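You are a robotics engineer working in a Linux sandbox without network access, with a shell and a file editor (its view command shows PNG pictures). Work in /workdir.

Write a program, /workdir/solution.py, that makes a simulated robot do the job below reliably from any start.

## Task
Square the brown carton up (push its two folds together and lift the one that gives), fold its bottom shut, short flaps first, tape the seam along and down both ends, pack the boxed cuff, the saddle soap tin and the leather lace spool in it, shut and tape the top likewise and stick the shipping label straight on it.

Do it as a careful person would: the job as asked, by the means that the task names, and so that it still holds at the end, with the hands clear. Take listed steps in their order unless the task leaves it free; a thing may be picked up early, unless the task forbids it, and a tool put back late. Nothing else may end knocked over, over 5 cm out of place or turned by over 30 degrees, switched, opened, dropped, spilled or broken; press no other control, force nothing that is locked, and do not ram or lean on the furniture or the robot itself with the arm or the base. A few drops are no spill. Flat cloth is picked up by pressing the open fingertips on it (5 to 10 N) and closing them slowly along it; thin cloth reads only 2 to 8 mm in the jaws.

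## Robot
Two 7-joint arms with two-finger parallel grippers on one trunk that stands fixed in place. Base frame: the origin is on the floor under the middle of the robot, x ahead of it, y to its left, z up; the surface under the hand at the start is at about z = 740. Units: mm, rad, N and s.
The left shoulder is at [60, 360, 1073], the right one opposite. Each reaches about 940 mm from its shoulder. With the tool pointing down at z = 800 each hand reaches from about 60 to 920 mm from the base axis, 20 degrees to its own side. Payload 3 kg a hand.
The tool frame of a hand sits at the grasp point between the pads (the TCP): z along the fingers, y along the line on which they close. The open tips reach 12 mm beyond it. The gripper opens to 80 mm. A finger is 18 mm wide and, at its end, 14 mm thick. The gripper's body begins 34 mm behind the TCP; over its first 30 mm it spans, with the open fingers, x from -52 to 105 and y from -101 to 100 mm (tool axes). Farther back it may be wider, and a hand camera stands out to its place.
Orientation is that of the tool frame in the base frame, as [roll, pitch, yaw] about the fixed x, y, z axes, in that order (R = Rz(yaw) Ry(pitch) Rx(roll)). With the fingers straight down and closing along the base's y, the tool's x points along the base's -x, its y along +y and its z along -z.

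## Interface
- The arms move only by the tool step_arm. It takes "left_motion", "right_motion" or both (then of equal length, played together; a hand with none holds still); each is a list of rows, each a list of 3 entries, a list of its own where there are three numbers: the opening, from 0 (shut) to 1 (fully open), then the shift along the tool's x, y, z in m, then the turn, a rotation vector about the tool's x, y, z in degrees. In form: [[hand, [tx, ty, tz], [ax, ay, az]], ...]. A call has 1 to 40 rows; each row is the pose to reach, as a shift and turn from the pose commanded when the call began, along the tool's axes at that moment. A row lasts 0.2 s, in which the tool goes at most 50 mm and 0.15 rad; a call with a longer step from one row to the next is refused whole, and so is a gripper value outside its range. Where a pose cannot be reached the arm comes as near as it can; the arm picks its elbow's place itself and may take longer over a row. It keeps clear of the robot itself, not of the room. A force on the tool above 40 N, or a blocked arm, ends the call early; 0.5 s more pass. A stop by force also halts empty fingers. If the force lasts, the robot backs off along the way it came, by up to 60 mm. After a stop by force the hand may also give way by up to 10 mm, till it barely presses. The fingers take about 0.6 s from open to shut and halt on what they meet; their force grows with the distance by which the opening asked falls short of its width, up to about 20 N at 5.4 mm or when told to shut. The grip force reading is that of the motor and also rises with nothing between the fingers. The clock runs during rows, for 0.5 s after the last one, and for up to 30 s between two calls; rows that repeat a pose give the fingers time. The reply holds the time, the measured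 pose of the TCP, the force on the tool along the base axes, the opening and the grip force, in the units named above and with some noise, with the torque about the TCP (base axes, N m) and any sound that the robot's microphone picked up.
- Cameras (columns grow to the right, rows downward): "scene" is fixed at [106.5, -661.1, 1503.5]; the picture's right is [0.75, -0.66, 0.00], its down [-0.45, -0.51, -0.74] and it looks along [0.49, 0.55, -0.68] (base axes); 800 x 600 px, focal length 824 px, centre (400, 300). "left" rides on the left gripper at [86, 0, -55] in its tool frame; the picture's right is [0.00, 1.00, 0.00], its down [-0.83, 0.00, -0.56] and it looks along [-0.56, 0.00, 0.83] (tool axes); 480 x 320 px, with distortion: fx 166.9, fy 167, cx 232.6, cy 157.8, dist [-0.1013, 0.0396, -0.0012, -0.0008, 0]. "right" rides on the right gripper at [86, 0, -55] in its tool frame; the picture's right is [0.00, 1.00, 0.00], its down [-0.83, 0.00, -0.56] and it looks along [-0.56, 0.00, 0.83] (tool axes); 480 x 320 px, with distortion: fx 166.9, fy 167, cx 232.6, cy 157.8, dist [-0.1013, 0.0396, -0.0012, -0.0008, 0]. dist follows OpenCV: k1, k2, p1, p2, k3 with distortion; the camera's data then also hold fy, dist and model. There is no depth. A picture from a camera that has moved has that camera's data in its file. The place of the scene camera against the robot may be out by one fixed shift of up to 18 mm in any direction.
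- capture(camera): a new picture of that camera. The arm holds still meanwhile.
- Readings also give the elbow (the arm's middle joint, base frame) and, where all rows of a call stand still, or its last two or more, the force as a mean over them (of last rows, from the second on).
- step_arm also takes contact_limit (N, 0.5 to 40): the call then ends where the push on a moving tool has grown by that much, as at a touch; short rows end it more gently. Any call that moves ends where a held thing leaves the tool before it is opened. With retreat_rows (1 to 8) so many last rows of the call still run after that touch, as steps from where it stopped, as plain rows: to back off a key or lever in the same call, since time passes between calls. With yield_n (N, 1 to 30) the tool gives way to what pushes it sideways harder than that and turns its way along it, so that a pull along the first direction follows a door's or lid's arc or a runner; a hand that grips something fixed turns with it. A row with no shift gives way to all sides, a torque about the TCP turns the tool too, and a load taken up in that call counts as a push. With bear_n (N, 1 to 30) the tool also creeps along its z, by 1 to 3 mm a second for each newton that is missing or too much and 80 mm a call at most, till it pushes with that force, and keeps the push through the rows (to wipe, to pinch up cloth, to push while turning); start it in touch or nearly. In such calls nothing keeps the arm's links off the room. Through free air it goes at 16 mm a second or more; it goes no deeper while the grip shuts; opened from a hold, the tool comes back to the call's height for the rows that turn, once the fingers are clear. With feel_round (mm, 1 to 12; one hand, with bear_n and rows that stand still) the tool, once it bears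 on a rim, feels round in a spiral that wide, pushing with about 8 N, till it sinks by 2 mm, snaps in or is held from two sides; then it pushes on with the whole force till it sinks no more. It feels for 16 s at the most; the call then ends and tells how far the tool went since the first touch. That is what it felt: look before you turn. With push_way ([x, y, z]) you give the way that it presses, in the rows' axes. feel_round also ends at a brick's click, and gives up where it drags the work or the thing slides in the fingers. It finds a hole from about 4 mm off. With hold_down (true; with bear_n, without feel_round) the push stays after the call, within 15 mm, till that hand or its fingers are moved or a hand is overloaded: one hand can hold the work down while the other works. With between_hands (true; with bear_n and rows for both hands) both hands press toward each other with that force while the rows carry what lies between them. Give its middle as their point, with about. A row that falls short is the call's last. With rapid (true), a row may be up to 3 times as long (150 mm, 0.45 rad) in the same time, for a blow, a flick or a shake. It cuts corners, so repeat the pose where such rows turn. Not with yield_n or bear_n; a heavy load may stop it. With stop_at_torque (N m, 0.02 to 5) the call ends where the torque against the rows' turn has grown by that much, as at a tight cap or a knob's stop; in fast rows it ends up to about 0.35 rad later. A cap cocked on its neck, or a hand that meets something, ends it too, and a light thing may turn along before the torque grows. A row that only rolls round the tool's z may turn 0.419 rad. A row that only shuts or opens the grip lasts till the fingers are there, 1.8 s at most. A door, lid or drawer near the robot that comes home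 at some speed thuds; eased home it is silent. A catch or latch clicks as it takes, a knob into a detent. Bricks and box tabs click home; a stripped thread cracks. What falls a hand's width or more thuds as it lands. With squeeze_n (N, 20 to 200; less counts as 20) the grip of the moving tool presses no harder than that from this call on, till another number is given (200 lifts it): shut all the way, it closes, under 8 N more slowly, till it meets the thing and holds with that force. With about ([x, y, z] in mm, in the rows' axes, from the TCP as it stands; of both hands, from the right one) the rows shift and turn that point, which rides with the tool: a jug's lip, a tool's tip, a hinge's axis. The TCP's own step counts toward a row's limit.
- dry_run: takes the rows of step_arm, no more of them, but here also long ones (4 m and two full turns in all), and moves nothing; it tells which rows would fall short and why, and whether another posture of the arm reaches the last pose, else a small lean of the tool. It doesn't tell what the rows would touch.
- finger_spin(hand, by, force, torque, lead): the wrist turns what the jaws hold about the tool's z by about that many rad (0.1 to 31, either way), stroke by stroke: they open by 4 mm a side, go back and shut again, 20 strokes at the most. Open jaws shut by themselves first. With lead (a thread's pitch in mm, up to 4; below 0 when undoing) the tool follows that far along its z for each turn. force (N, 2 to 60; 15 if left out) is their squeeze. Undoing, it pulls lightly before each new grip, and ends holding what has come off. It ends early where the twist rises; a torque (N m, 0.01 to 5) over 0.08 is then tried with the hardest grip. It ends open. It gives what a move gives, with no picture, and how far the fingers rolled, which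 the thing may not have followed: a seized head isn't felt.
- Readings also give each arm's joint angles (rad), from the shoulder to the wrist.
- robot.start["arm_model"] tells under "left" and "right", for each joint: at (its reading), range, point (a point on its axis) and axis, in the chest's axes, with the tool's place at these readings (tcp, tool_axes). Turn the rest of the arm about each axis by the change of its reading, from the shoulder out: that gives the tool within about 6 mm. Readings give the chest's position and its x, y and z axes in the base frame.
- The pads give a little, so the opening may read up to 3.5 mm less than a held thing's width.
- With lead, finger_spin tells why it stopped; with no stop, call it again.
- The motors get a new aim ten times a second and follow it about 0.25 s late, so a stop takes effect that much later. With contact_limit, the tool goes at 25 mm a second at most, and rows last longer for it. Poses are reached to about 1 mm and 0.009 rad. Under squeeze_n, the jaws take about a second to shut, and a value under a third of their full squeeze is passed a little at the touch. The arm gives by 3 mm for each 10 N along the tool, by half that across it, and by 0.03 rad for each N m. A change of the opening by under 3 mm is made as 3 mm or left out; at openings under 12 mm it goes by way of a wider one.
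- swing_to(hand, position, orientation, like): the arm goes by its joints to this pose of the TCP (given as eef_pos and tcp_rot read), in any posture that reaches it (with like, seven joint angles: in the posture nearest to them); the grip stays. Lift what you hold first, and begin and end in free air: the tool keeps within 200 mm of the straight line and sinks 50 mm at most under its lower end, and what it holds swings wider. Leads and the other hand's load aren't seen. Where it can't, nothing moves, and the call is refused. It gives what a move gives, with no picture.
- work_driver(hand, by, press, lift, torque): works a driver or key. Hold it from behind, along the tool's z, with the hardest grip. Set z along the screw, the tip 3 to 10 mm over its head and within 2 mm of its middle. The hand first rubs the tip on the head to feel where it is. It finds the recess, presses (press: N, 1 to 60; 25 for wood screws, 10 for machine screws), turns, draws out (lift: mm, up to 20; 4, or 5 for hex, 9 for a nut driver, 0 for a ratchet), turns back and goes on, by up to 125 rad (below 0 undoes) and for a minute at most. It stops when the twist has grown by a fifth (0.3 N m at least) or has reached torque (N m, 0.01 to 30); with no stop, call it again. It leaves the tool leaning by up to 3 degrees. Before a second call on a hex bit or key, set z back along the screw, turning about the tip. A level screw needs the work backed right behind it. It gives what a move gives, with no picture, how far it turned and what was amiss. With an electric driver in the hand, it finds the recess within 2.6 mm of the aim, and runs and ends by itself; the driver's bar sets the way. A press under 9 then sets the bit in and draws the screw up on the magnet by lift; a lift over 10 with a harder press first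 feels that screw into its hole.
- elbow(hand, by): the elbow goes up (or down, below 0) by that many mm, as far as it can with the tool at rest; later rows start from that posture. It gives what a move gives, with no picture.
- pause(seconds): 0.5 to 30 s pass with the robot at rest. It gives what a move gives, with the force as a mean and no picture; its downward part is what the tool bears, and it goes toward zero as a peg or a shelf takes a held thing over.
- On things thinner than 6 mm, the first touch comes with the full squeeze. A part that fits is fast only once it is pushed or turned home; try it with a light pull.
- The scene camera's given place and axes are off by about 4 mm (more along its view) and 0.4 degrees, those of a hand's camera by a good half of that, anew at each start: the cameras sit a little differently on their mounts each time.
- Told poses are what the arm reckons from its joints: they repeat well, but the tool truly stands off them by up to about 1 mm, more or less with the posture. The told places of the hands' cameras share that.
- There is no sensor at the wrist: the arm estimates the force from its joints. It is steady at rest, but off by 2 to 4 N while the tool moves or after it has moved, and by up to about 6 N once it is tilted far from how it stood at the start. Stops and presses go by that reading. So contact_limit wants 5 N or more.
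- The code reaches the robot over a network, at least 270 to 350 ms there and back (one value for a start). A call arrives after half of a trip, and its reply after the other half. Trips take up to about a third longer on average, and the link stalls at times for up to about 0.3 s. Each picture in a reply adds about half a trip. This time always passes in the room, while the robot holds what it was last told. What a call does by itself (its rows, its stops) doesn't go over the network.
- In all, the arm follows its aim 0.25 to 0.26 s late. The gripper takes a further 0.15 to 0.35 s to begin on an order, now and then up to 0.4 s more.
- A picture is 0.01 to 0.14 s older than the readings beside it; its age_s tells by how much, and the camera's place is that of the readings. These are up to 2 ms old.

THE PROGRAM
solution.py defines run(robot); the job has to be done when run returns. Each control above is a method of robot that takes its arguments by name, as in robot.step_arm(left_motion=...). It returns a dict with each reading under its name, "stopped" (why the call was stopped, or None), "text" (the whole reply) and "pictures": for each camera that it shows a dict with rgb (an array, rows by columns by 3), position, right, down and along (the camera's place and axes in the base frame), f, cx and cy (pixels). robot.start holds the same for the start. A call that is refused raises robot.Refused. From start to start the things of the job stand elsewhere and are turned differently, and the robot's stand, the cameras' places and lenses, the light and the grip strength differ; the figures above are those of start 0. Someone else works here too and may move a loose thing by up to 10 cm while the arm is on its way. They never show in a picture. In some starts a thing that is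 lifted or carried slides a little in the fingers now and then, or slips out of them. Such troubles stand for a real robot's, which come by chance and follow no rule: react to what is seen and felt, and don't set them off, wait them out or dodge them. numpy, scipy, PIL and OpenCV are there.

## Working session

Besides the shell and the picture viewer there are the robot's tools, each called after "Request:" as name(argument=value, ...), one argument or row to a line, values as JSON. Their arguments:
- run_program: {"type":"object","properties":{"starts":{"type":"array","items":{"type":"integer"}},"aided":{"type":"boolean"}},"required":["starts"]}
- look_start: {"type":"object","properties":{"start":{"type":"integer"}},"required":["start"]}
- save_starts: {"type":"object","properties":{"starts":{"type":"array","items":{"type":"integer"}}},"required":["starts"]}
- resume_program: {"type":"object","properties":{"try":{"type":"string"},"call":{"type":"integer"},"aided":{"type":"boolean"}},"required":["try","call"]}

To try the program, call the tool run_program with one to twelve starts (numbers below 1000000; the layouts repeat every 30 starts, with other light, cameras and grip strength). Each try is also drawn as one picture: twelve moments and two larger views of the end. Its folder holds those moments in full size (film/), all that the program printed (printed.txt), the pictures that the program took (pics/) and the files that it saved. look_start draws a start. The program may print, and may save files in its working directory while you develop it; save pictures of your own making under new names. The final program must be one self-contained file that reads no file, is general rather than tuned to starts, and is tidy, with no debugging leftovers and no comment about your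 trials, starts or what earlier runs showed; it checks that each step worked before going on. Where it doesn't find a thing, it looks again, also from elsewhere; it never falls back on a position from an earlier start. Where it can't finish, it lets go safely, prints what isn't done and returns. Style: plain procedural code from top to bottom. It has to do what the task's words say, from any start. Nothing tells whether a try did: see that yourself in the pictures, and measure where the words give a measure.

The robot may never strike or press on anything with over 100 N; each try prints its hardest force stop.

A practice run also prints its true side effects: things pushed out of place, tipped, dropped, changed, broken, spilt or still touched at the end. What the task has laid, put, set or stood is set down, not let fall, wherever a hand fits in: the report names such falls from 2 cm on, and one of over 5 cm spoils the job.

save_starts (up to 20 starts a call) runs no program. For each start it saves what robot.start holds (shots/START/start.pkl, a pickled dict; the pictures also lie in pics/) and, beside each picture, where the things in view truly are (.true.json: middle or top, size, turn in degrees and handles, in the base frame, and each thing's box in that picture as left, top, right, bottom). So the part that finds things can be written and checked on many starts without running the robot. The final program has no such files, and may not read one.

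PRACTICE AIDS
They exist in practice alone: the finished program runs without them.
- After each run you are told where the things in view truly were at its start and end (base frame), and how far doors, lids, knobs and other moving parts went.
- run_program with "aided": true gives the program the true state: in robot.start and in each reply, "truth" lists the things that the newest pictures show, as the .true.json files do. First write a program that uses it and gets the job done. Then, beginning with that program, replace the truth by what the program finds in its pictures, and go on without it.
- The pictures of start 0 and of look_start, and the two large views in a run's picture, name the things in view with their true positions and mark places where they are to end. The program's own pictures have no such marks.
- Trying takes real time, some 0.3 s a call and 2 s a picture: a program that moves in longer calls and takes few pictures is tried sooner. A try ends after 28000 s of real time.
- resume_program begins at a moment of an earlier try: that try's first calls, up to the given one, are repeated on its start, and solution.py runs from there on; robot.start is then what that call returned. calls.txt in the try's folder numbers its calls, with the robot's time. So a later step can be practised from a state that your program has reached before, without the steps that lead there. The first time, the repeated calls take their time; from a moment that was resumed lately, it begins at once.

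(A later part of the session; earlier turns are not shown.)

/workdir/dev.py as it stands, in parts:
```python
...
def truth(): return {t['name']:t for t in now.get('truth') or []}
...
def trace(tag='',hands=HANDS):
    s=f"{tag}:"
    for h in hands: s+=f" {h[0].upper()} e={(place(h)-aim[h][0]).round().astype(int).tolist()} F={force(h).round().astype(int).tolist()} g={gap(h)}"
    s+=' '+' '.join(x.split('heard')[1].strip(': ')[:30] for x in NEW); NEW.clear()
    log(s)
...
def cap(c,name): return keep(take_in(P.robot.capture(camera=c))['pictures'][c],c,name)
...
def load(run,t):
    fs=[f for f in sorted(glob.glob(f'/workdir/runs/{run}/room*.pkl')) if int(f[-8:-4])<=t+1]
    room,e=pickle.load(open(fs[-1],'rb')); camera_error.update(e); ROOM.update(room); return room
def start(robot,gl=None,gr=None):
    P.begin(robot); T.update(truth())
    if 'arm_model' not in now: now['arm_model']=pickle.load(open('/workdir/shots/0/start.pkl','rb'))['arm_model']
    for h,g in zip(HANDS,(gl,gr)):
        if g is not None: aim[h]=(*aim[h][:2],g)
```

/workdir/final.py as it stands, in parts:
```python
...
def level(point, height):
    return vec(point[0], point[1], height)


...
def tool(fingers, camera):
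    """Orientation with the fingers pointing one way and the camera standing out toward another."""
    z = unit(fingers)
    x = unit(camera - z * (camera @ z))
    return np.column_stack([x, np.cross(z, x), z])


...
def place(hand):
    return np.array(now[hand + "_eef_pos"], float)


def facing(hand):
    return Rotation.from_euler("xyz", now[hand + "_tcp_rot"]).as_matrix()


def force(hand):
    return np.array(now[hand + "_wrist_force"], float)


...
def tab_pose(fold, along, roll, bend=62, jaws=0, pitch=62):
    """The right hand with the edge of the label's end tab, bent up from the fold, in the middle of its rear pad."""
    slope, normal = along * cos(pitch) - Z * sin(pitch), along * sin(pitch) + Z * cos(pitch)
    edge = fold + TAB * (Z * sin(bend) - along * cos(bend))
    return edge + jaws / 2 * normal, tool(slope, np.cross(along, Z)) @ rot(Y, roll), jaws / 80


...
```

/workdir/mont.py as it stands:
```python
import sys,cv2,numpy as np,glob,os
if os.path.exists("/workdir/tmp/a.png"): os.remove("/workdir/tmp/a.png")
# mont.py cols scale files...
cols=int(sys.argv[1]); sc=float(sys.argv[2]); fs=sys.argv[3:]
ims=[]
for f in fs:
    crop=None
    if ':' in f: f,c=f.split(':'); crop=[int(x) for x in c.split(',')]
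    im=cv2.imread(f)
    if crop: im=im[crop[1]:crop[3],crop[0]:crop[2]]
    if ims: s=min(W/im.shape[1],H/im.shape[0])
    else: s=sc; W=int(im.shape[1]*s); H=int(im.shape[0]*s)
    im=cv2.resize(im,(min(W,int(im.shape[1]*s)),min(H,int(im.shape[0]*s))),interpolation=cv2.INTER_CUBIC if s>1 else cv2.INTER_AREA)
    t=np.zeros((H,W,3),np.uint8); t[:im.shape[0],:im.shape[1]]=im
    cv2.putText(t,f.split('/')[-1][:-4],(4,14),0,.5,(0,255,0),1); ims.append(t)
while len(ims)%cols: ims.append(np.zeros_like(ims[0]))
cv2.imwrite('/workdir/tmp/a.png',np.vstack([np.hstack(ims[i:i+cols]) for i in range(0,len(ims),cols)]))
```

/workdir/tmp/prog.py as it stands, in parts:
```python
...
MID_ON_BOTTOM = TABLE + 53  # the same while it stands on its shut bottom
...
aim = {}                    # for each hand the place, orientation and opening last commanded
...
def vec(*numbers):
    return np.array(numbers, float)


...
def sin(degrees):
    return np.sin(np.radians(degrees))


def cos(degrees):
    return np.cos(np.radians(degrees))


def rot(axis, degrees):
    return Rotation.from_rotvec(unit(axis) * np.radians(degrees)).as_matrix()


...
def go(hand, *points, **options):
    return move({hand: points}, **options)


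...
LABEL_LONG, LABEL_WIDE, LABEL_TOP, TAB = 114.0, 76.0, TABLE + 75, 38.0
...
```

Request:
resume_program(
  try="109_start222",
  call=629,
  aided=true,
)

```text
start 222: the program ran to its end; ended at 1496 s after 24 calls; force stops 0; side effects: order label is still touched; picture: runs/110_start222/film.png
truly, at the start (base frame, mm): brown carton middle [381.0, 202.0, 742.0], turned -97.0 degrees; boxed cuff middle [598.0, 256.0, 758.0], turned -72.0 degrees; brown carton inside top [337.0, 207.0, 818.0], turned -97.0 degrees; saddle soap tin middle [469.0, 357.0, 753.0], turned -92.0 degrees; leather lace spool middle [321.0, 435.0, 758.0], turned 46.0 degrees; shipping label middle [454.0, -284.0, 815.0], turned -88.0 degrees; carton leaflet middle [761.0, 79.0, 873.0], turned -89.0 degrees; brown carton left wall middle [385.0, 232.0, 748.0], turned to 2.0 degrees (shut 90.0, open 0.0); brown carton left bottom flap middle [300.0, 241.0, 748.0], turned to 0.0 degrees (shut 90.0, open 0.0); brown carton left top flap middle [469.0, 222.0, 748.0], turned to 0.0 degrees (shut 90.0, open 0.0); brown carton front bottom flap middle [293.0, 212.0, 742.0], turned to 0.0 degrees (shut 90.0, open 0.0); brown carton front top flap middle [469.0, 191.0, 742.0], turned to 0.0 degrees (shut 90.0, open 0.0); brown carton back top flap middle [452.0, 43.0, 751.0], turned to 0.0 degrees (shut 90.0, open 0.0); brown carton back wall middle [364.0, 53.0, 751.0], turned to 178.0 degrees (shut 90.0, open 0.0); label feeder middle [480.0, -283.0, 777.0], turned -88.0 degrees; brown carton back bottom flap middle [276.0, 63.0, 751.0], turned to 0.0 degrees (shut 90.0, open 0.0)
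truly, at the end (base frame, mm): brown carton middle [461.0, 86.0, 792.0], turned 180.0 degrees; boxed cuff middle [458.0, 150.0, 761.0], turned -90.0 degrees; brown carton inside top [462.0, 163.0, 748.0], turned 180.0 degrees; saddle soap tin middle [457.0, 124.0, 793.0], turned -21.0 degrees; leather lace spool middle [458.0, 181.0, 797.0], turned -45.0 degrees; shipping label middle [464.0, 130.0, 866.0], turned -90.0 degrees; brown carton front top flap middle [461.0, 124.0, 843.0], turned to 90.3 degrees (shut 90.0, open 0.0); brown carton right top flap middle [390.0, 165.0, 836.0], turned to 94.7 degrees (shut 90.0, open 0.0); brown carton back top flap middle [456.0, 201.0, 843.0], turned to 90.4 degrees (shut 90.0, open 0.0); brown carton left top flap middle [527.0, 161.0, 839.0], turned to 90.8 degrees (shut 90.0, open 0.0); brown carton right wall middle [352.0, 164.0, 792.0], turned to 87.5 degrees (shut 90.0, open 0.0); brown carton front bottom flap middle [461.0, 124.0, 742.0], turned to 90.0 degrees (shut 90.0, open 0.0); brown carton back wall middle [456.0, 240.0, 792.0], turned to 92.5 degrees (shut 90.0, open 0.0); brown carton back bottom flap middle [456.0, 201.0, 742.0], turned to 90.0 degrees (shut 90.0, open 0.0); brown carton left wall middle [565.0, 162.0, 792.0], turned to 87.5 degrees (shut 90.0, open 0.0); brown carton left bottom flap middle [527.0, 161.0, 746.0], turned to 90.2 degrees (shut 90.0, open 0.0)
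truly, parts that move: brown carton left wall turns from 90 (shut) to 0 (open) degrees: 2 at the start, 2 to 135 on the way, 87.5 at the end; brown carton left bottom flap turns from 90 (shut) to 0 (open) degrees: 0 at the start, 0 to 154 on the way, 90.2 at the end; brown carton left top flap turns from 90 (shut) to 0 (open) degrees: 0 at the start, 0 to 149.4 on the way, 90.8 at the end; brown carton front bottom flap turns from 90 (shut) to 0 (open) degrees: 0 at the start, 0 to 90.4 on the way, 90 at the end; brown carton front top flap turns from 90 (shut) to 0 (open) degrees: 0 at the start, -66.6 to 90.4 on the way, 90.3 at the end; brown carton back top flap turns from 90 (shut) to 0 (open) degrees: 0 at the start, -68.1 to 90.4 on the way, 90.4 at the end; brown carton back wall turns from 90 (shut) to 0 (open) degrees: 178 at the start, 45 to 178 on the way, 92.5 at the end; brown carton back bottom flap turns from 90 (shut) to 0 (open) degrees: 0 at the start, -0.3 to 90.4 on the way, 90 at the end
```

```bash
cd /workdir; cut -c1-260 runs/110_start222/log.txt; d=runs/110_start222; python mont.py 4 0.8 $d/v00_pinched.png:250,150,730,470 $d/v08_peel3.png:250,100,730,420 $d/v10_hover.png:150,0,630,320 $d/v12_low.png:150,0,630,320 $d/v01_pinched_r.png $d/v09_peel3_r.png $d/v11_hover_r.png $d/v13_low_r.png
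```

```text
[1463] pinched {'name': 'shipping label', 'centre': [464.0, -283.0, 838.0], 'size': [76.0, 114.0, 0.0], 'yaw': -89.0, 'tilt': 18, 'foot_top_z': [815.0, 861.0]} in hand [-17.8 -30.   24.3]
[1466] peel0 {'name': 'shipping label', 'centre': [463.0, -284.0, 842.0], 'size': [76.0, 114.0, 0.0], 'yaw': -89.0, 'tilt': 26, 'foot_top_z': [815.0, 869.0]} in hand [-18.7 -27.4  26.9]
[1469] peel1 {'name': 'shipping label', 'centre': [451.0, -284.0, 852.0], 'size': [76.0, 114.0, 0.0], 'yaw': -89.0, 'tilt': 41, 'foot_top_z': [815.0, 889.0]} in hand [-22.9 -18.8  32.9]
[1473] cramped right [] [ 0.5 -0.3 -0.   2.9 -1.2  0.8 -0. ] wall 273
[1473] peel2 {'name': 'shipping label', 'centre': [416.0, -285.0, 878.0], 'size': [76.0, 114.0, 0.0], 'yaw': -89.0, 'tilt': 69, 'foot_top_z': [826.0, 931.0]} in hand [-25.9   4.7  37.3]
[1477] peel3 {'name': 'shipping label', 'centre': [411.0, -285.0, 938.0], 'size': [76.0, 114.0, 0.0], 'yaw': -89.0, 'tilt': 68, 'foot_top_z': [886.0, 990.0]} in hand [-26.1   4.9  37.1]
[1480] cramped right ['rise:253'] [ 0.6 -0.6 -0.1  2.8 -0.9  1.1 -0.4] wall 207
[1483] hover {'name': 'shipping label', 'centre': [488.0, 129.0, 998.0], 'size': [76.0, 114.0, 0.0], 'yaw': -91.0, 'tilt': 68, 'foot_top_z': [945.0, 1051.0]} in hand [-26.3   4.3  37.3]
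[1487] low {'name': 'shipping label', 'centre': [488.0, 130.0, 927.0], 'size': [76.0, 114.0, 0.0], 'yaw': -91.0, 'tilt': 69, 'foot_top_z': [874.0, 979.0]} in hand [-26.6   4.3  36.4]
[1495] laid {'name': 'shipping label', 'centre': [464.0, 130.0, 866.0], 'size': [76.0, 114.0, 0.0], 'yaw': -90.0, 'tilt': 13, 'foot_top_z': [844.0, 887.0]} in hand [-16.7 -31.3  23.7]
```

View /workdir/tmp/a.png

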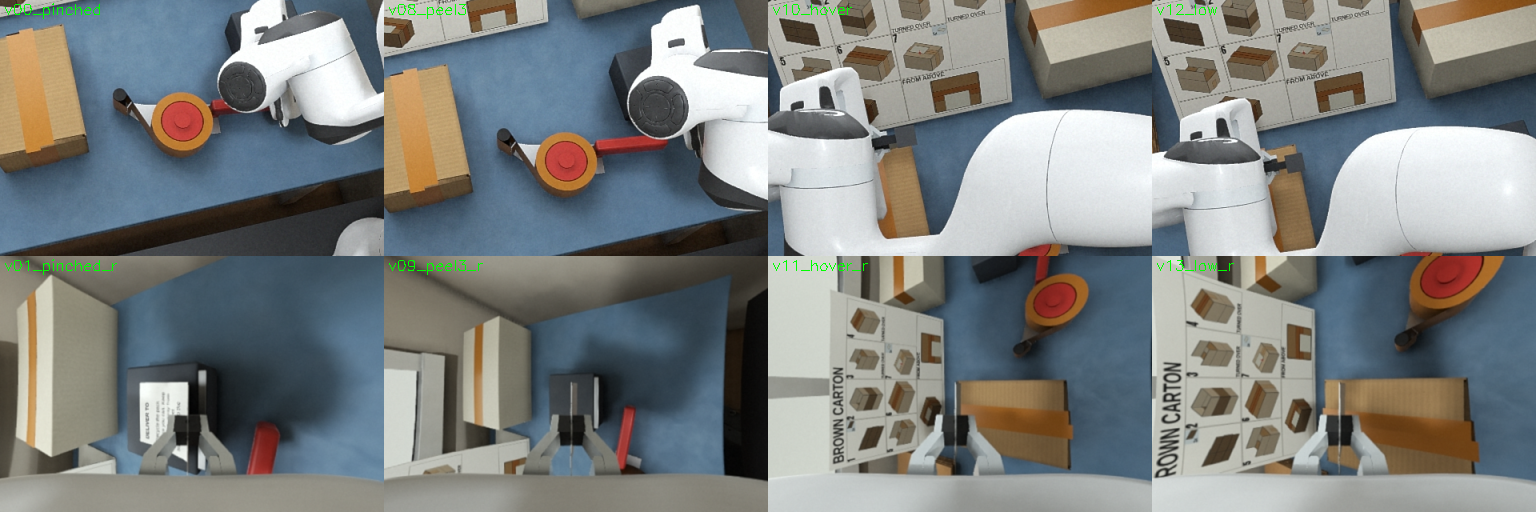

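```bash
cd /workdir; cat > solution.py <<'E'
import sys; sys.path.insert(0,'/workdir')
import dev; from dev import *
def lab(tag):
    cap('scene',tag); t=truth().get('shipping label'); cap('right',tag+'_r')
    if t: print(tag,{k:t[k] for k in t if k not in('box','name','size')},'in hand',((vec(*t['centre'])-place('right'))@facing('right')).round(1))
def run(robot):
    start(robot,1,0); room=load('109_start222',1460)
    lab('now')
E
```

```text
(no output)
```

Request:
resume_program(
  try="109_start222",
  call=633,
  aided=true,
)

```text
start 222: the program ran to its end; ended at 1478 s after 2 calls; force stops 0; side effects: order label is still touched; picture: runs/111_start222/film.png
truly, at the start (base frame, mm): brown carton middle [381.0, 202.0, 742.0], turned -97.0 degrees; boxed cuff middle [598.0, 256.0, 758.0], turned -72.0 degrees; brown carton inside top [337.0, 207.0, 818.0], turned -97.0 degrees; saddle soap tin middle [469.0, 357.0, 753.0], turned -92.0 degrees; leather lace spool middle [321.0, 435.0, 758.0], turned 46.0 degrees; shipping label middle [454.0, -284.0, 815.0], turned -88.0 degrees; carton leaflet middle [761.0, 79.0, 873.0], turned -89.0 degrees; brown carton left wall middle [385.0, 232.0, 748.0], turned to 2.0 degrees (shut 90.0, open 0.0); brown carton left bottom flap middle [300.0, 241.0, 748.0], turned to 0.0 degrees (shut 90.0, open 0.0); brown carton left top flap middle [469.0, 222.0, 748.0], turned to 0.0 degrees (shut 90.0, open 0.0); brown carton front bottom flap middle [293.0, 212.0, 742.0], turned to 0.0 degrees (shut 90.0, open 0.0); brown carton front top flap middle [469.0, 191.0, 742.0], turned to 0.0 degrees (shut 90.0, open 0.0); brown carton back top flap middle [452.0, 43.0, 751.0], turned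 to 0.0 degrees (shut 90.0, open 0.0); brown carton back wall middle [364.0, 53.0, 751.0], turned to 178.0 degrees (shut 90.0, open 0.0); label feeder middle [480.0, -283.0, 777.0], turned -88.0 degrees; brown carton back bottom flap middle [276.0, 63.0, 751.0], turned to 0.0 degrees (shut 90.0, open 0.0)
truly, at the end (base frame, mm): brown carton middle [461.0, 86.0, 792.0], turned 180.0 degrees; shipping label middle [487.0, 130.0, 926.0], turned -90.0 degrees; brown carton front top flap middle [461.0, 124.0, 843.0], turned to 90.3 degrees (shut 90.0, open 0.0); brown carton left top flap middle [527.0, 161.0, 838.0], turned to 91.1 degrees (shut 90.0, open 0.0); brown carton back top flap middle [455.0, 201.0, 843.0], turned to 90.4 degrees (shut 90.0, open 0.0); brown carton right top flap middle [389.0, 165.0, 836.0], turned to 94.7 degrees (shut 90.0, open 0.0); brown carton back wall middle [456.0, 240.0, 792.0], turned to 92.5 degrees (shut 90.0, open 0.0); brown carton right wall middle [351.0, 163.0, 792.0], turned to 87.5 degrees (shut 90.0, open 0.0); red tape gun middle [365.0, -123.0, 769.0], turned 83.0 degrees; carton leaflet middle [761.0, 79.0, 873.0], turned -89.0 degrees
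truly, parts that move: brown carton left wall turns from 90 (shut) to 0 (open) degrees: 2 at the start, 2 to 87.5 on the way, 87.5 at the end; brown carton left bottom flap turns from 90 (shut) to 0 (open) degrees: 0 at the start, 0 to 0 on the way, 0 at the end; brown carton left top flap turns from 90 (shut) to 0 (open) degrees: 0 at the start, 0 to 91.1 on the way, 91.1 at the end; brown carton front bottom flap turns from 90 (shut) to 0 (open) degrees: 0 at the start, 0 to 0 on the way, 0 at the end; brown carton front top flap turns from 90 (shut) to 0 (open) degrees: 0 at the start, 0 to 90.3 on the way, 90.3 at the end; brown carton back top flap turns from 90 (shut) to 0 (open) degrees: 0 at the start, 0 to 90.4 on the way, 90.4 at the end; brown carton back wall turns from 90 (shut) to 0 (open) degrees: 178 at the start, 92.5 to 178 on the way, 92.5 at the end; brown carton back bottom flap turns from 90 (shut) to 0 (open) degrees: 0 at the start, 0 to 0 on the way, 0 at the end
now {'centre': [487.0, 130.0, 926.0], 'yaw': -90.0, 'tilt': 69, 'foot_top_z': [873.0, 979.0]} in hand [-26.4   5.1  37.2]
```

Request:
resume_program(
  try="109_start222",
  call=634,
  aided=true,
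)

```text
start 222: the program ran to its end; ended at 1485 s after 2 calls; force stops 0; side effects: order label is still touched; picture: runs/112_start222/film.png
truly, at the start (base frame, mm): brown carton middle [381.0, 202.0, 742.0], turned -97.0 degrees; boxed cuff middle [598.0, 256.0, 758.0], turned -72.0 degrees; brown carton inside top [337.0, 207.0, 818.0], turned -97.0 degrees; saddle soap tin middle [469.0, 357.0, 753.0], turned -92.0 degrees; leather lace spool middle [321.0, 435.0, 758.0], turned 46.0 degrees; shipping label middle [454.0, -284.0, 815.0], turned -88.0 degrees; carton leaflet middle [761.0, 79.0, 873.0], turned -89.0 degrees; brown carton left wall middle [385.0, 232.0, 748.0], turned to 2.0 degrees (shut 90.0, open 0.0); brown carton left bottom flap middle [300.0, 241.0, 748.0], turned to 0.0 degrees (shut 90.0, open 0.0); brown carton left top flap middle [469.0, 222.0, 748.0], turned to 0.0 degrees (shut 90.0, open 0.0); brown carton front bottom flap middle [293.0, 212.0, 742.0], turned to 0.0 degrees (shut 90.0, open 0.0); brown carton front top flap middle [469.0, 191.0, 742.0], turned to 0.0 degrees (shut 90.0, open 0.0); brown carton back top flap middle [452.0, 43.0, 751.0], turned to 0.0 degrees (shut 90.0, open 0.0); brown carton back wall middle [364.0, 53.0, 751.0], turned to 178.0 degrees (shut 90.0, open 0.0); label feeder middle [480.0, -283.0, 777.0], turned -88.0 degrees; brown carton back bottom flap middle [276.0, 63.0, 751.0], turned to 0.0 degrees (shut 90.0, open 0.0)
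truly, at the end (base frame, mm): brown carton middle [461.0, 86.0, 792.0], turned 180.0 degrees; shipping label middle [464.0, 130.0, 866.0], turned -90.0 degrees; brown carton front top flap middle [461.0, 124.0, 843.0], turned to 90.3 degrees (shut 90.0, open 0.0); brown carton right top flap middle [390.0, 165.0, 836.0], turned to 94.7 degrees (shut 90.0, open 0.0); brown carton back top flap middle [456.0, 201.0, 843.0], turned to 90.4 degrees (shut 90.0, open 0.0); brown carton right wall middle [352.0, 164.0, 792.0], turned to 87.5 degrees (shut 90.0, open 0.0); brown carton left top flap middle [527.0, 161.0, 839.0], turned to 90.8 degrees (shut 90.0, open 0.0); brown carton back wall middle [456.0, 240.0, 792.0], turned to 92.5 degrees (shut 90.0, open 0.0); brown carton left wall middle [565.0, 162.0, 792.0], turned to 87.5 degrees (shut 90.0, open 0.0); red tape gun middle [365.0, -123.0, 769.0], turned 83.0 degrees; carton leaflet middle [761.0, 79.0, 873.0], turned -89.0 degrees; label feeder middle [480.0, -283.0, 777.0], turned -88.0 degrees
truly, parts that move: brown carton left wall turns from 90 (shut) to 0 (open) degrees: 2 at the start, 2 to 87.5 on the way, 87.5 at the end; brown carton left bottom flap turns from 90 (shut) to 0 (open) degrees: 0 at the start, 0 to 0 on the way, 0 at the end; brown carton left top flap turns from 90 (shut) to 0 (open) degrees: 0 at the start, 0 to 91.1 on the way, 90.8 at the end; brown carton front bottom flap turns from 90 (shut) to 0 (open) degrees: 0 at the start, 0 to 0 on the way, 0 at the end; brown carton front top flap turns from 90 (shut) to 0 (open) degrees: 0 at the start, 0 to 90.3 on the way, 90.3 at the end; brown carton back top flap turns from 90 (shut) to 0 (open) degrees: 0 at the start, 0 to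 90.4 on the way, 90.4 at the end; brown carton back wall turns from 90 (shut) to 0 (open) degrees: 178 at the start, 92.5 to 178 on the way, 92.5 at the end; brown carton back bottom flap turns from 90 (shut) to 0 (open) degrees: 0 at the start, 0 to 0 on the way, 0 at the end
now {'centre': [464.0, 130.0, 866.0], 'yaw': -90.0, 'tilt': 12, 'foot_top_z': [845.0, 887.0]} in hand [-16.4 -31.4  23.4]
```

```bash
cd /workdir; cat > solution.py <<'E'
import sys; sys.path.insert(0,'/workdir')
import dev; from dev import *
def lab(tag):
    trace(tag,['right']); cap('right',tag+'_r'); t=truth().get('shipping label')
    if t: print(tag,{k:t[k] for k in t if k not in('box','name','size')},'in hand',((vec(*t['centre'])-place('right'))@facing('right')).round(1))
def run(robot):
    start(robot,1,0); room=load('109_start222',1460)
    centre,along=room['box']; roll=35
    middle = level(centre - 34 * np.cross(Z, along), MID_ON_BOTTOM + 52)
    fold = middle - (LABEL_LONG / 2 - TAB) * along
    aim['right']=tab_pose(fold-2*Z,along,roll)
    p, R, _ = tab_pose(fold, along, roll, 24 + abs(roll) / 7, 56, 96)
    go("right", tab_pose(fold, along, roll, 60, 16, 68), tab_pose(fold, along, roll, 52, 30, 78),
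       tab_pose(fold, along, roll, 40, 50, 88), (p, R, 0.7), step=2.5, turn=0.04, rest=3)
    lab('held')
    go("right", (p - 12 * along + 1.2 * Z, R, 1), step=4, rest=4)
    lab('free')
    for i in range(3):
        go("right", place("right") + 15 * Z, step=15); lab(f'up{i}')
E
grep -E "label pinched|laid|held: L e=... ... ...*g=5[0-9]|free" runs/109_start24[045]/log.txt runs/106_start222/log.txt | grep -E "laid|g=5[0-9]|free" | sed 's/L e=.*g=[0-9.]* R/R/' | cut -c1-100
```

```text
runs/109_start240/log.txt:[1349] laid: R e=[1, 0, 2] F=[0, 3, 7] g=0.4 
runs/109_start240/log.txt:[1357] free: R e=[3, 0, 3] F=[4, 4, 7] g=80.0 
runs/109_start244/log.txt:[1378] laid: R e=[-1, 0, 2] F=[-1, 1, 7] g=0.4 
runs/109_start244/log.txt:[1386] free: R e=[1, 1, 3] F=[2, 2, 4] g=80.0 
runs/109_start245/log.txt:[1420] laid: R e=[1, 1, 1] F=[-1, -1, 3] g=0.4 
runs/109_start245/log.txt:[1427] free: R e=[2, 2, 3] F=[2, 2, 4] g=79.9 
runs/106_start222/log.txt:[1844] laid: R e=[0, 1, 2] F=[4, 2, 0] g=0.3 
runs/106_start222/log.txt:[1852] free: R e=[2, 0, 2] F=[5, 1, 2] g=79.9 
```

Request:
resume_program(
  try="109_start222",
  call=634,
  aided=true,
)

```text
start 222: the program ran to its end; ended at 1498 s after 10 calls; force stops 0; side effects: none; picture: runs/113_start222/film.png
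truly, at the start (base frame, mm): brown carton middle [381.0, 202.0, 742.0], turned -97.0 degrees; boxed cuff middle [598.0, 256.0, 758.0], turned -72.0 degrees; brown carton inside top [337.0, 207.0, 818.0], turned -97.0 degrees; saddle soap tin middle [469.0, 357.0, 753.0], turned -92.0 degrees; leather lace spool middle [321.0, 435.0, 758.0], turned 46.0 degrees; shipping label middle [454.0, -284.0, 815.0], turned -88.0 degrees; carton leaflet middle [761.0, 79.0, 873.0], turned -89.0 degrees; brown carton left wall middle [385.0, 232.0, 748.0], turned to 2.0 degrees (shut 90.0, open 0.0); brown carton left bottom flap middle [300.0, 241.0, 748.0], turned to 0.0 degrees (shut 90.0, open 0.0); brown carton left top flap middle [469.0, 222.0, 748.0], turned to 0.0 degrees (shut 90.0, open 0.0); brown carton front bottom flap middle [293.0, 212.0, 742.0], turned to 0.0 degrees (shut 90.0, open 0.0); brown carton front top flap middle [469.0, 191.0, 742.0], turned to 0.0 degrees (shut 90.0, open 0.0); brown carton back top flap middle [452.0, 43.0, 751.0], turned to 0.0 degrees (shut 90.0, open 0.0); brown carton back wall middle [364.0, 53.0, 751.0], turned to 178.0 degrees (shut 90.0, open 0.0); label feeder middle [480.0, -283.0, 777.0], turned -88.0 degrees; brown carton back bottom flap middle [276.0, 63.0, 751.0], turned to 0.0 degrees (shut 90.0, open 0.0)
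truly, at the end (base frame, mm): brown carton middle [463.0, 85.0, 792.0], turned 180.0 degrees; shipping label middle [457.0, 133.0, 845.0], turned -87.0 degrees; brown carton front top flap middle [463.0, 124.0, 843.0], turned to 90.3 degrees (shut 90.0, open 0.0); brown carton right top flap middle [391.0, 164.0, 836.0], turned to 94.7 degrees (shut 90.0, open 0.0); brown carton back top flap middle [457.0, 201.0, 843.0], turned to 90.3 degrees (shut 90.0, open 0.0); brown carton left top flap middle [529.0, 160.0, 839.0], turned to 90.7 degrees (shut 90.0, open 0.0); brown carton right wall middle [353.0, 163.0, 792.0], turned to 87.5 degrees (shut 90.0, open 0.0); brown carton back wall middle [457.0, 239.0, 792.0], turned to 92.5 degrees (shut 90.0, open 0.0); brown carton left wall middle [567.0, 162.0, 792.0], turned to 87.5 degrees (shut 90.0, open 0.0); red tape gun middle [365.0, -123.0, 769.0], turned 83.0 degrees; carton leaflet middle [761.0, 79.0, 873.0], turned -89.0 degrees; label feeder middle [480.0, -283.0, 777.0], turned -88.0 degrees
truly, parts that move: brown carton left wall turns from 90 (shut) to 0 (open) degrees: 2 at the start, 2 to 87.5 on the way, 87.5 at the end; brown carton left bottom flap turns from 90 (shut) to 0 (open) degrees: 0 at the start, 0 to 0 on the way, 0 at the end; brown carton left top flap turns from 90 (shut) to 0 (open) degrees: 0 at the start, 0 to 90.8 on the way, 90.7 at the end; brown carton front bottom flap turns from 90 (shut) to 0 (open) degrees: 0 at the start, 0 to 0 on the way, 0 at the end; brown carton front top flap turns from 90 (shut) to 0 (open) degrees: 0 at the start, 0 to 90.3 on the way, 90.3 at the end; brown carton back top flap turns from 90 (shut) to 0 (open) degrees: 0 at the start, 0 to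 90.4 on the way, 90.3 at the end; brown carton back wall turns from 90 (shut) to 0 (open) degrees: 178 at the start, 92.5 to 178 on the way, 92.5 at the end; brown carton back bottom flap turns from 90 (shut) to 0 (open) degrees: 0 at the start, 0 to 0 on the way, 0 at the end
held {'centre': [460.0, 133.0, 858.0], 'yaw': -87.0, 'tilt': 1, 'foot_top_z': [844.0, 872.0]} in hand [ -4.  -24.8   1.5]
free {'centre': [457.0, 133.0, 845.0], 'yaw': -87.0, 'tilt': 0, 'foot_top_z': [844.0, 846.0]} in hand [-11.9 -33.1  12.2]
up0 {'centre': [457.0, 133.0, 845.0], 'yaw': -87.0, 'tilt': 0, 'foot_top_z': [844.0, 846.0]} in hand [-20.4 -35.5  23.6]
up1 {'centre': [457.0, 133.0, 845.0], 'yaw': -87.0, 'tilt': 0, 'foot_top_z': [844.0, 846.0]} in hand [-28.4 -37.4  35.6]
up2 {'centre': [457.0, 133.0, 845.0], 'yaw': -87.0, 'tilt': 0, 'foot_top_z': [844.0, 846.0]} in hand [-36.9 -39.6  47.8]
```

```bash
cd /workdir; grep -h -E "peeled|laid|label on box" runs/10[3789]_start*/log.txt | sed 's/.*R e=/e=/; s/ g=.*//; s/.*label on box//' | paste - - - | tail -32 | cut -c1-90; cat > solution.py <<'E'
import sys; sys.path.insert(0,'/workdir')
import dev; from dev import *
def lab(tag):
    cap('right',tag+'_r'); t=truth().get('shipping label')
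    if t: print(tag,(place('right')-aim['right'][0]).round(1),force('right'),[t[k] for k in ('centre','yaw','foot_top_z')])
def run(robot):
    start(robot,1,0); room=load('109_start222',1460)
    centre,along=room['box']; roll=35
    middle = level(centre - 34 * np.cross(Z, along), MID_ON_BOTTOM + 52)
    fold = middle - (LABEL_LONG / 2 - TAB) * along
    aim['right']=tab_pose(fold-2*Z,along,roll)
    lab('laid')
    for i in range(3):
        go('right',aim['right'][0]-1.2*Z,rest=3); lab(f'down{i}')
    p, R, _ = tab_pose(fold, along, roll, 24 + abs(roll) / 7, 56, 96)
    go("right", tab_pose(fold, along, roll, 60, 16, 68),step=2.5, turn=0.04,rest=2); lab('a')
    go("right", tab_pose(fold, along, roll, 52, 30, 78),step=2.5, turn=0.04,rest=2); lab('b')
    go("right", tab_pose(fold, along, roll, 40, 50, 88),step=2.5, turn=0.04,rest=2); lab('c')
    go("right", (p, R, 0.7), step=2.5, turn=0.04, rest=3)
    lab('held')
    go("right", (p - 12 * along + 1.2 * Z, R, 1), step=4, rest=4)
    lab('free')
    go("right", place("right") + 45 * Z, step=15); lab(f'up')
E
```

```text
e=[0, 0, 0] F=[0, 0, 3]	e=[0, -1, 2] F=[1, 0, 8]	 [ 0. -3.] 0.2 0.8
e=[1, 0, -1] F=[2, 2, -3]	e=[0, 0, 1] F=[1, 4, -3]	 [ 5. -3.] -1.2 0.8
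e=[0, -1, 0] F=[-3, -4, 0]	e=[0, -1, 2] F=[-2, -6, 6]	 [3. 0.] -1.1 0.76
e=[0, 0, 0] F=[0, -2, 0]	e=[0, -1, 2] F=[-2, -2, 6]	 [ 5. -1.] 0.4 0.73
e=[1, 0, 1] F=[-2, -1, 0]	e=[0, 0, 3] F=[0, 2, 9]	 [ 3. -1.] -0.6 0.8
e=[0, 0, -1] F=[0, 1, -1]	e=[1, 0, 2] F=[0, 2, 5]	 [ 4. -2.] -1.1 0.74
e=[0, 0, 0] F=[-2, -1, 0]	e=[0, -1, 2] F=[-2, -3, 4]	 [ 2. -4.] -1.3 0.84
e=[0, 0, 1] F=[-2, 2, 0]	e=[0, 0, 2] F=[-1, 0, 5]	 [ 8. -0.] 0.1 0.8
e=[-1, 1, -1] F=[1, -2, 2]	e=[1, 1, 3] F=[0, -2, 6]	 [8. 1.] -0.2 0.73
e=[0, 0, 0] F=[2, 0, -3]	e=[0, 0, 2] F=[2, 0, 4]	 [15. -2.] 0.2 0.82
e=[1, 0, 0] F=[-1, 0, -2]	e=[-1, 0, 1] F=[-1, 1, 1]	 [-2.  2.] 0.3 0.7
e=[0, 0, 0] F=[3, 2, -2]	e=[0, 0, 2] F=[2, 2, 2]	 [ 7. -2.] -0.3 0.69
e=[0, 1, 0] F=[-1, 1, -1]	e=[1, 1, 3] F=[-1, 1, 7]	 [ 2. -3.] -0.8 0.78
e=[0, 0, 0] F=[-1, 2, -2]	e=[1, 0, 3] F=[0, 2, 8]	 [16. -1.] -0.5 0.71
e=[1, 0, 0] F=[1, 1, -2]	e=[0, -1, 1] F=[1, 1, 4]	 [ 2. -2.] -0.2 0.77
e=[0, 0, 0] F=[-1, -2, 1]	e=[0, 0, 2] F=[1, -2, 6]	 [ 1. -0.] 0.1 0.7
e=[0, 0, 0] F=[2, 0, -3]	e=[1, -1, 3] F=[2, -1, 8]	 [ 5. -2.] -0.5 0.71
e=[0, 0, 0] F=[-1, 0, 1]	e=[0, 0, 2] F=[0, 0, 9]	 [5. 0.] 0.1 0.81
e=[0, 0, 1] F=[2, -1, -3]	e=[1, -1, 2] F=[3, -2, 5]	 [ 3. -4.] -1.3 0.72
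e=[1, -1, 0] F=[0, 2, 1]	e=[1, 0, 1] F=[2, 2, 5]	 [-0. -1.] 0.8 0.66
e=[1, 0, 0] F=[0, 1, -1]	e=[0, 0, 2] F=[3, 2, 6]	 [ 2. -1.] 0.0 0.73
e=[0, 0, 0] F=[2, 2, 0]	e=[1, 0, 2] F=[1, 1, 6]	 [ 6. -2.] -1.1 0.79
e=[0, 0, 0] F=[-2, -2, -1]	e=[0, 0, 1] F=[0, -2, 6]	 [ 6. -0.] 0.3 0.74
e=[1, 0, -1] F=[3, 4, -5]	e=[-1, 0, 0] F=[5, 2, -2]	 [-12.  20.] 27.2 0.74
e=[0, 1, 0] F=[0, 3, 1]	e=[1, 0, 2] F=[0, 3, 7]	 [ 3. -0.] 0.2 0.69
e=[0, 1, -1] F=[0, -1, -1]	e=[1, 1, 2] F=[0, -1, 6]	 [3. 1.] 0.5 0.75
e=[0, 0, 0] F=[0, 2, 0]	e=[-1, 0, 2] F=[-1, 1, 7]	 [ 1. -0.] 0.1 0.85
e=[0, -1, 0] F=[1, 1, -1]	e=[1, 1, 1] F=[-1, -1, 3]	 [5. 1.] -0.6 0.63
e=[-1, 0, 0] F=[-3, 0, 2]	e=[1, -1, 2] F=[-1, 0, 8]	 [ 4. -1.] -0.1 0.82
e=[1, 0, 1] F=[0, 0, 1]	e=[1, 0, 3] F=[1, 0, 6]	 [ 7. -1.] 0.7 0.79
e=[1, 0, 0] F=[2, 0, -1]	e=[1, 1, 3] F=[2, -2, 8]	 [7. 0.] -0.8 0.75
```

Request:
resume_program(
  try="109_start222",
  call=634,
  aided=true,
)

```text
start 222: the program ran to its end; ended at 1508 s after 19 calls; force stops 0; side effects: none; picture: runs/114_start222/film.png
truly, at the start (base frame, mm): brown carton middle [381.0, 202.0, 742.0], turned -97.0 degrees; boxed cuff middle [598.0, 256.0, 758.0], turned -72.0 degrees; brown carton inside top [337.0, 207.0, 818.0], turned -97.0 degrees; saddle soap tin middle [469.0, 357.0, 753.0], turned -92.0 degrees; leather lace spool middle [321.0, 435.0, 758.0], turned 46.0 degrees; shipping label middle [454.0, -284.0, 815.0], turned -88.0 degrees; carton leaflet middle [761.0, 79.0, 873.0], turned -89.0 degrees; brown carton left wall middle [385.0, 232.0, 748.0], turned to 2.0 degrees (shut 90.0, open 0.0); brown carton left bottom flap middle [300.0, 241.0, 748.0], turned to 0.0 degrees (shut 90.0, open 0.0); brown carton left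 top flap middle [469.0, 222.0, 748.0], turned to 0.0 degrees (shut 90.0, open 0.0); brown carton front bottom flap middle [293.0, 212.0, 742.0], turned to 0.0 degrees (shut 90.0, open 0.0); brown carton front top flap middle [469.0, 191.0, 742.0], turned to 0.0 degrees (shut 90.0, open 0.0); brown carton back top flap middle [452.0, 43.0, 751.0], turned to 0.0 degrees (shut 90.0, open 0.0); brown carton back wall middle [364.0, 53.0, 751.0], turned to 178.0 degrees (shut 90.0, open 0.0); label feeder middle [480.0, -283.0, 777.0], turned -88.0 degrees; brown carton back bottom flap middle [276.0, 63.0, 751.0], turned to 0.0 degrees (shut 90.0, open 0.0)
truly, at the end (base frame, mm): brown carton middle [455.0, 84.0, 792.0], turned 179.0 degrees; shipping label middle [447.0, 129.0, 845.0], turned -90.0 degrees; brown carton front top flap middle [455.0, 123.0, 843.0], turned to 90.2 degrees (shut 90.0, open 0.0); brown carton right top flap middle [384.0, 164.0, 836.0], turned to 94.7 degrees (shut 90.0, open 0.0); brown carton back top flap middle [450.0, 200.0, 843.0], turned to 90.2 degrees (shut 90.0, open 0.0); brown carton left top flap middle [521.0, 159.0, 839.0], turned to 90.7 degrees (shut 90.0, open 0.0); brown carton right wall middle [346.0, 163.0, 792.0], turned to 87.5 degrees (shut 90.0, open 0.0); brown carton back wall middle [451.0, 238.0, 793.0], turned to 92.5 degrees (shut 90.0, open 0.0); brown carton left wall middle [560.0, 160.0, 792.0], turned to 87.5 degrees (shut 90.0, open 0.0); red tape gun middle [365.0, -123.0, 769.0], turned 83.0 degrees; carton leaflet middle [761.0, 79.0, 873.0], turned -89.0 degrees; label feeder middle [480.0, -283.0, 777.0], turned -88.0 degrees
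truly, parts that move: brown carton left wall turns from 90 (shut) to 0 (open) degrees: 2 at the start, 2 to 87.5 on the way, 87.5 at the end; brown carton left bottom flap turns from 90 (shut) to 0 (open) degrees: 0 at the start, 0 to 0 on the way, 0 at the end; brown carton left top flap turns from 90 (shut) to 0 (open) degrees: 0 at the start, 0 to 90.8 on the way, 90.7 at the end; brown carton front bottom flap turns from 90 (shut) to 0 (open) degrees: 0 at the start, 0 to 0 on the way, 0 at the end; brown carton front top flap turns from 90 (shut) to 0 (open) degrees: 0 at the start, 0 to 90.3 on the way, 90.2 at the end; brown carton back top flap turns from 90 (shut) to 0 (open) degrees: 0 at the start, 0 to 90.4 on the way, 90.2 at the end; brown carton back wall turns from 90 (shut) to 0 (open) degrees: 178 at the start, 92.5 to 178 on the way, 92.5 at the end; brown carton back bottom flap turns from 90 (shut) to 0 (open) degrees: 0 at the start, 0 to 0 on the way, 0 at the end
laid [-0.3  0.5  0. ] [ 4.2  1.9 -1.9] [[464.0, 130.0, 866.0], -90.0, [845.0, 887.0]]
down0 [-0.3  0.4  0.1] [ 3.2  1.9 -2.3] [[464.0, 130.0, 865.0], -90.0, [845.0, 886.0]]
down1 [-0.8  0.4  0. ] [ 4.6  2.4 -2.1] [[464.0, 130.0, 865.0], -90.0, [845.0, 885.0]]
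down2 [-0.7  0.1 -0.2] [ 2.4  2.3 -1.7] [[464.0, 130.0, 864.0], -90.0, [845.0, 883.0]]
a [-0.8  0.7 -0.3] [ 2.3  1.3 -4.7] [[462.0, 130.0, 867.0], -90.0, [845.0, 888.0]]
b [-0.7  0.4 -0.4] [ 3.1  3.8 -2.5] [[461.0, 130.0, 865.0], -90.0, [845.0, 886.0]]
c [-1.   0.3 -0.4] [ 2.4  4.  -4.3] [[459.0, 130.0, 863.0], -90.0, [845.0, 881.0]]
held [0.3 1.2 3. ] [1.3 3.5 4. ] [[455.0, 129.0, 862.0], -90.0, [845.0, 880.0]]
free [1.8 0.9 2.9] [4.2 2.9 3.5] [[448.0, 129.0, 846.0], -90.0, [845.0, 847.0]]
up [-1.   0.1 -0.2] [ 1.   3.  -3.4] [[447.0, 129.0, 845.0], -90.0, [845.0, 845.0]]
```

```bash
cd /workdir; cat > solution.py <<'E'
import sys; sys.path.insert(0,'/workdir')
import dev; from dev import *
def lab(tag):
    cap('right',tag+'_r'); t=truth().get('shipping label')
    if t: print(tag,(place('right')-aim['right'][0]).round(1),force('right'),[t[k] for k in ('centre','yaw','foot_top_z')],truth().get('brown carton',{}).get('centre'))
def tab_pose(fold, along, roll, bend=62, jaws=0, pitch=62, bite=0):
    slope, normal = along * cos(pitch) - Z * sin(pitch), along * sin(pitch) + Z * cos(pitch)
    edge = fold + TAB * (Z * sin(bend) - along * cos(bend))
    return edge + jaws / 2 * normal + bite*slope, tool(slope, np.cross(along, Z)) @ rot(Y, roll), jaws / 80
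def run(robot):
    start(robot,1,0); room=load('109_start222',1460)
    centre,along=room['box']; roll=35
    middle = level(centre - 34 * np.cross(Z, along), MID_ON_BOTTOM + 52)
    fold = middle - (LABEL_LONG / 2 - TAB) * along
    aim['right']=tab_pose(fold-2*Z,along,roll)
    lab('laid')
    for bite in range(2,19,2):
        go('right',tab_pose(fold-2*Z,along,roll,bite=bite),rest=3); lab(f'bite{bite}')
        if (place('right')-aim['right'][0])[2]>1.5: break
    more=1.9*bite
    p, R, _ = tab_pose(fold, along, roll, 24 + abs(roll) / 7+more, 56, 96,bite)
    go("right", tab_pose(fold, along, roll, 60, 16, 68,bite),step=2.5, turn=0.04,rest=2); lab('a')
    go("right", tab_pose(fold, along, roll, 52+.3*more, 30, 78,bite),step=2.5, turn=0.04,rest=2); lab('b')
    go("right", tab_pose(fold, along, roll, 40+.65*more, 50, 88,bite),step=2.5, turn=0.04,rest=2); lab('c')
    go("right", (p, R, 0.7), step=2.5, turn=0.04, rest=3)
    lab('held')
    go("right", (p - 12 * along + 1.2 * Z, R, 1), step=4, rest=4)
    lab('free')
    go("right", place("right") + 45 * Z, step=15); lab(f'up')
E
```

```text
(no output)
```

Request:
resume_program(
  try="109_start222",
  call=634,
  aided=true,
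)

```text
start 222: the program ran to its end; ended at 1514 s after 25 calls; force stops 0; side effects: none; picture: runs/115_start222/film.png
truly, at the start (base frame, mm): brown carton middle [381.0, 202.0, 742.0], turned -97.0 degrees; boxed cuff middle [598.0, 256.0, 758.0], turned -72.0 degrees; brown carton inside top [337.0, 207.0, 818.0], turned -97.0 degrees; saddle soap tin middle [469.0, 357.0, 753.0], turned -92.0 degrees; leather lace spool middle [321.0, 435.0, 758.0], turned 46.0 degrees; shipping label middle [454.0, -284.0, 815.0], turned -88.0 degrees; carton leaflet middle [761.0, 79.0, 873.0], turned -89.0 degrees; brown carton left wall middle [385.0, 232.0, 748.0], turned to 2.0 degrees (shut 90.0, open 0.0); brown carton left bottom flap middle [300.0, 241.0, 748.0], turned to 0.0 degrees (shut 90.0, open 0.0); brown carton left top flap middle [469.0, 222.0, 748.0], turned to 0.0 degrees (shut 90.0, open 0.0); brown carton front bottom flap middle [293.0, 212.0, 742.0], turned to 0.0 degrees (shut 90.0, open 0.0); brown carton front top flap middle [469.0, 191.0, 742.0], turned to 0.0 degrees (shut 90.0, open 0.0); brown carton back top flap middle [452.0, 43.0, 751.0], turned to 0.0 degrees (shut 90.0, open 0.0); brown carton back wall middle [364.0, 53.0, 751.0], turned to 178.0 degrees (shut 90.0, open 0.0); label feeder middle [480.0, -283.0, 777.0], turned -88.0 degrees; brown carton back bottom flap middle [276.0, 63.0, 751.0], turned to 0.0 degrees (shut 90.0, open 0.0)
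truly, at the end (base frame, mm): brown carton middle [466.0, 86.0, 792.0], turned 179.0 degrees; shipping label middle [459.0, 130.0, 845.0], turned -90.0 degrees; brown carton front top flap middle [466.0, 124.0, 843.0], turned to 90.2 degrees (shut 90.0, open 0.0); brown carton right top flap middle [395.0, 165.0, 836.0], turned to 94.6 degrees (shut 90.0, open 0.0); brown carton back top flap middle [461.0, 201.0, 843.0], turned to 90.2 degrees (shut 90.0, open 0.0); brown carton left top flap middle [532.0, 160.0, 839.0], turned to 90.6 degrees (shut 90.0, open 0.0); brown carton right wall middle [357.0, 164.0, 792.0], turned to 87.5 degrees (shut 90.0, open 0.0); brown carton back wall middle [461.0, 240.0, 793.0], turned to 92.5 degrees (shut 90.0, open 0.0); brown carton left wall middle [570.0, 162.0, 792.0], turned to 87.5 degrees (shut 90.0, open 0.0); red tape gun middle [365.0, -123.0, 769.0], turned 83.0 degrees; carton leaflet middle [761.0, 79.0, 873.0], turned -89.0 degrees; label feeder middle [480.0, -283.0, 777.0], turned -88.0 degrees
truly, parts that move: brown carton left wall turns from 90 (shut) to 0 (open) degrees: 2 at the start, 2 to 87.5 on the way, 87.5 at the end; brown carton left bottom flap turns from 90 (shut) to 0 (open) degrees: 0 at the start, 0 to 0 on the way, 0 at the end; brown carton left top flap turns from 90 (shut) to 0 (open) degrees: 0 at the start, 0 to 90.8 on the way, 90.6 at the end; brown carton front bottom flap turns from 90 (shut) to 0 (open) degrees: 0 at the start, 0 to 0 on the way, 0 at the end; brown carton front top flap turns from 90 (shut) to 0 (open) degrees: 0 at the start, 0 to 90.3 on the way, 90.2 at the end; brown carton back top flap turns from 90 (shut) to 0 (open) degrees: 0 at the start, 0 to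 90.4 on the way, 90.2 at the end; brown carton back wall turns from 90 (shut) to 0 (open) degrees: 178 at the start, 92.5 to 178 on the way, 92.5 at the end; brown carton back bottom flap turns from 90 (shut) to 0 (open) degrees: 0 at the start, 0 to 0 on the way, 0 at the end
laid [-0.3  0.5  0. ] [ 4.2  1.9 -1.9] [[464.0, 130.0, 866.0], -90.0, [845.0, 887.0]] [461.0, 86.0, 792.0]
bite2 [-0.4  0.4 -0.2] [ 2.4  2.7 -2. ] [[465.0, 130.0, 865.0], -90.0, [845.0, 885.0]] [462.0, 86.0, 792.0]
bite4 [-0.8  0.4  0.1] [ 3.4  3.  -1.7] [[466.0, 130.0, 864.0], -90.0, [845.0, 884.0]] [463.0, 86.0, 792.0]
bite6 [-0.6 -0.1 -0.1] [ 2.8  2.6 -3.5] [[467.0, 130.0, 863.0], -90.0, [845.0, 882.0]] [464.0, 86.0, 792.0]
bite8 [-0.6  0.5  0.3] [ 1.3  2.8 -1.4] [[468.0, 130.0, 863.0], -90.0, [845.0, 880.0]] [466.0, 86.0, 792.0]
bite10 [-1.4  0.8  1.5] [-0.3  2.4  1.6] [[468.0, 130.0, 862.0], -90.0, [844.0, 879.0]] [466.0, 86.0, 792.0]
bite12 [-1.7  1.3  2.6] [-1.4  1.6  3.2] [[468.0, 131.0, 862.0], -90.0, [844.0, 879.0]] [466.0, 87.0, 792.0]
a [-0.3  0.5  0.1] [ 2.   2.3 -3.3] [[469.0, 130.0, 861.0], -90.0, [845.0, 878.0]] [467.0, 86.0, 792.0]
b [-1.2  0.3 -0.3] [ 2.4  1.2 -2.6] [[468.0, 130.0, 861.0], -90.0, [845.0, 877.0]] [467.0, 86.0, 792.0]
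c [-0.7 -0.1 -0.3] [ 1.3  2.7 -4.9] [[467.0, 130.0, 860.0], -90.0, [845.0, 876.0]] [467.0, 86.0, 792.0]
held [0.8 0.8 3.2] [0.6 1.4 4.9] [[467.0, 130.0, 860.0], -90.0, [845.0, 876.0]] [467.0, 86.0, 792.0]
free [1.5 0.7 3.4] [3.8 2.4 1.1] [[459.0, 130.0, 845.0], -90.0, [845.0, 845.0]] [466.0, 86.0, 792.0]
up [-1.1 -0.1  0.4] [ 1.7  2.5 -4.1] [[459.0, 130.0, 845.0], -90.0, [845.0, 845.0]] [466.0, 86.0, 792.0]
```

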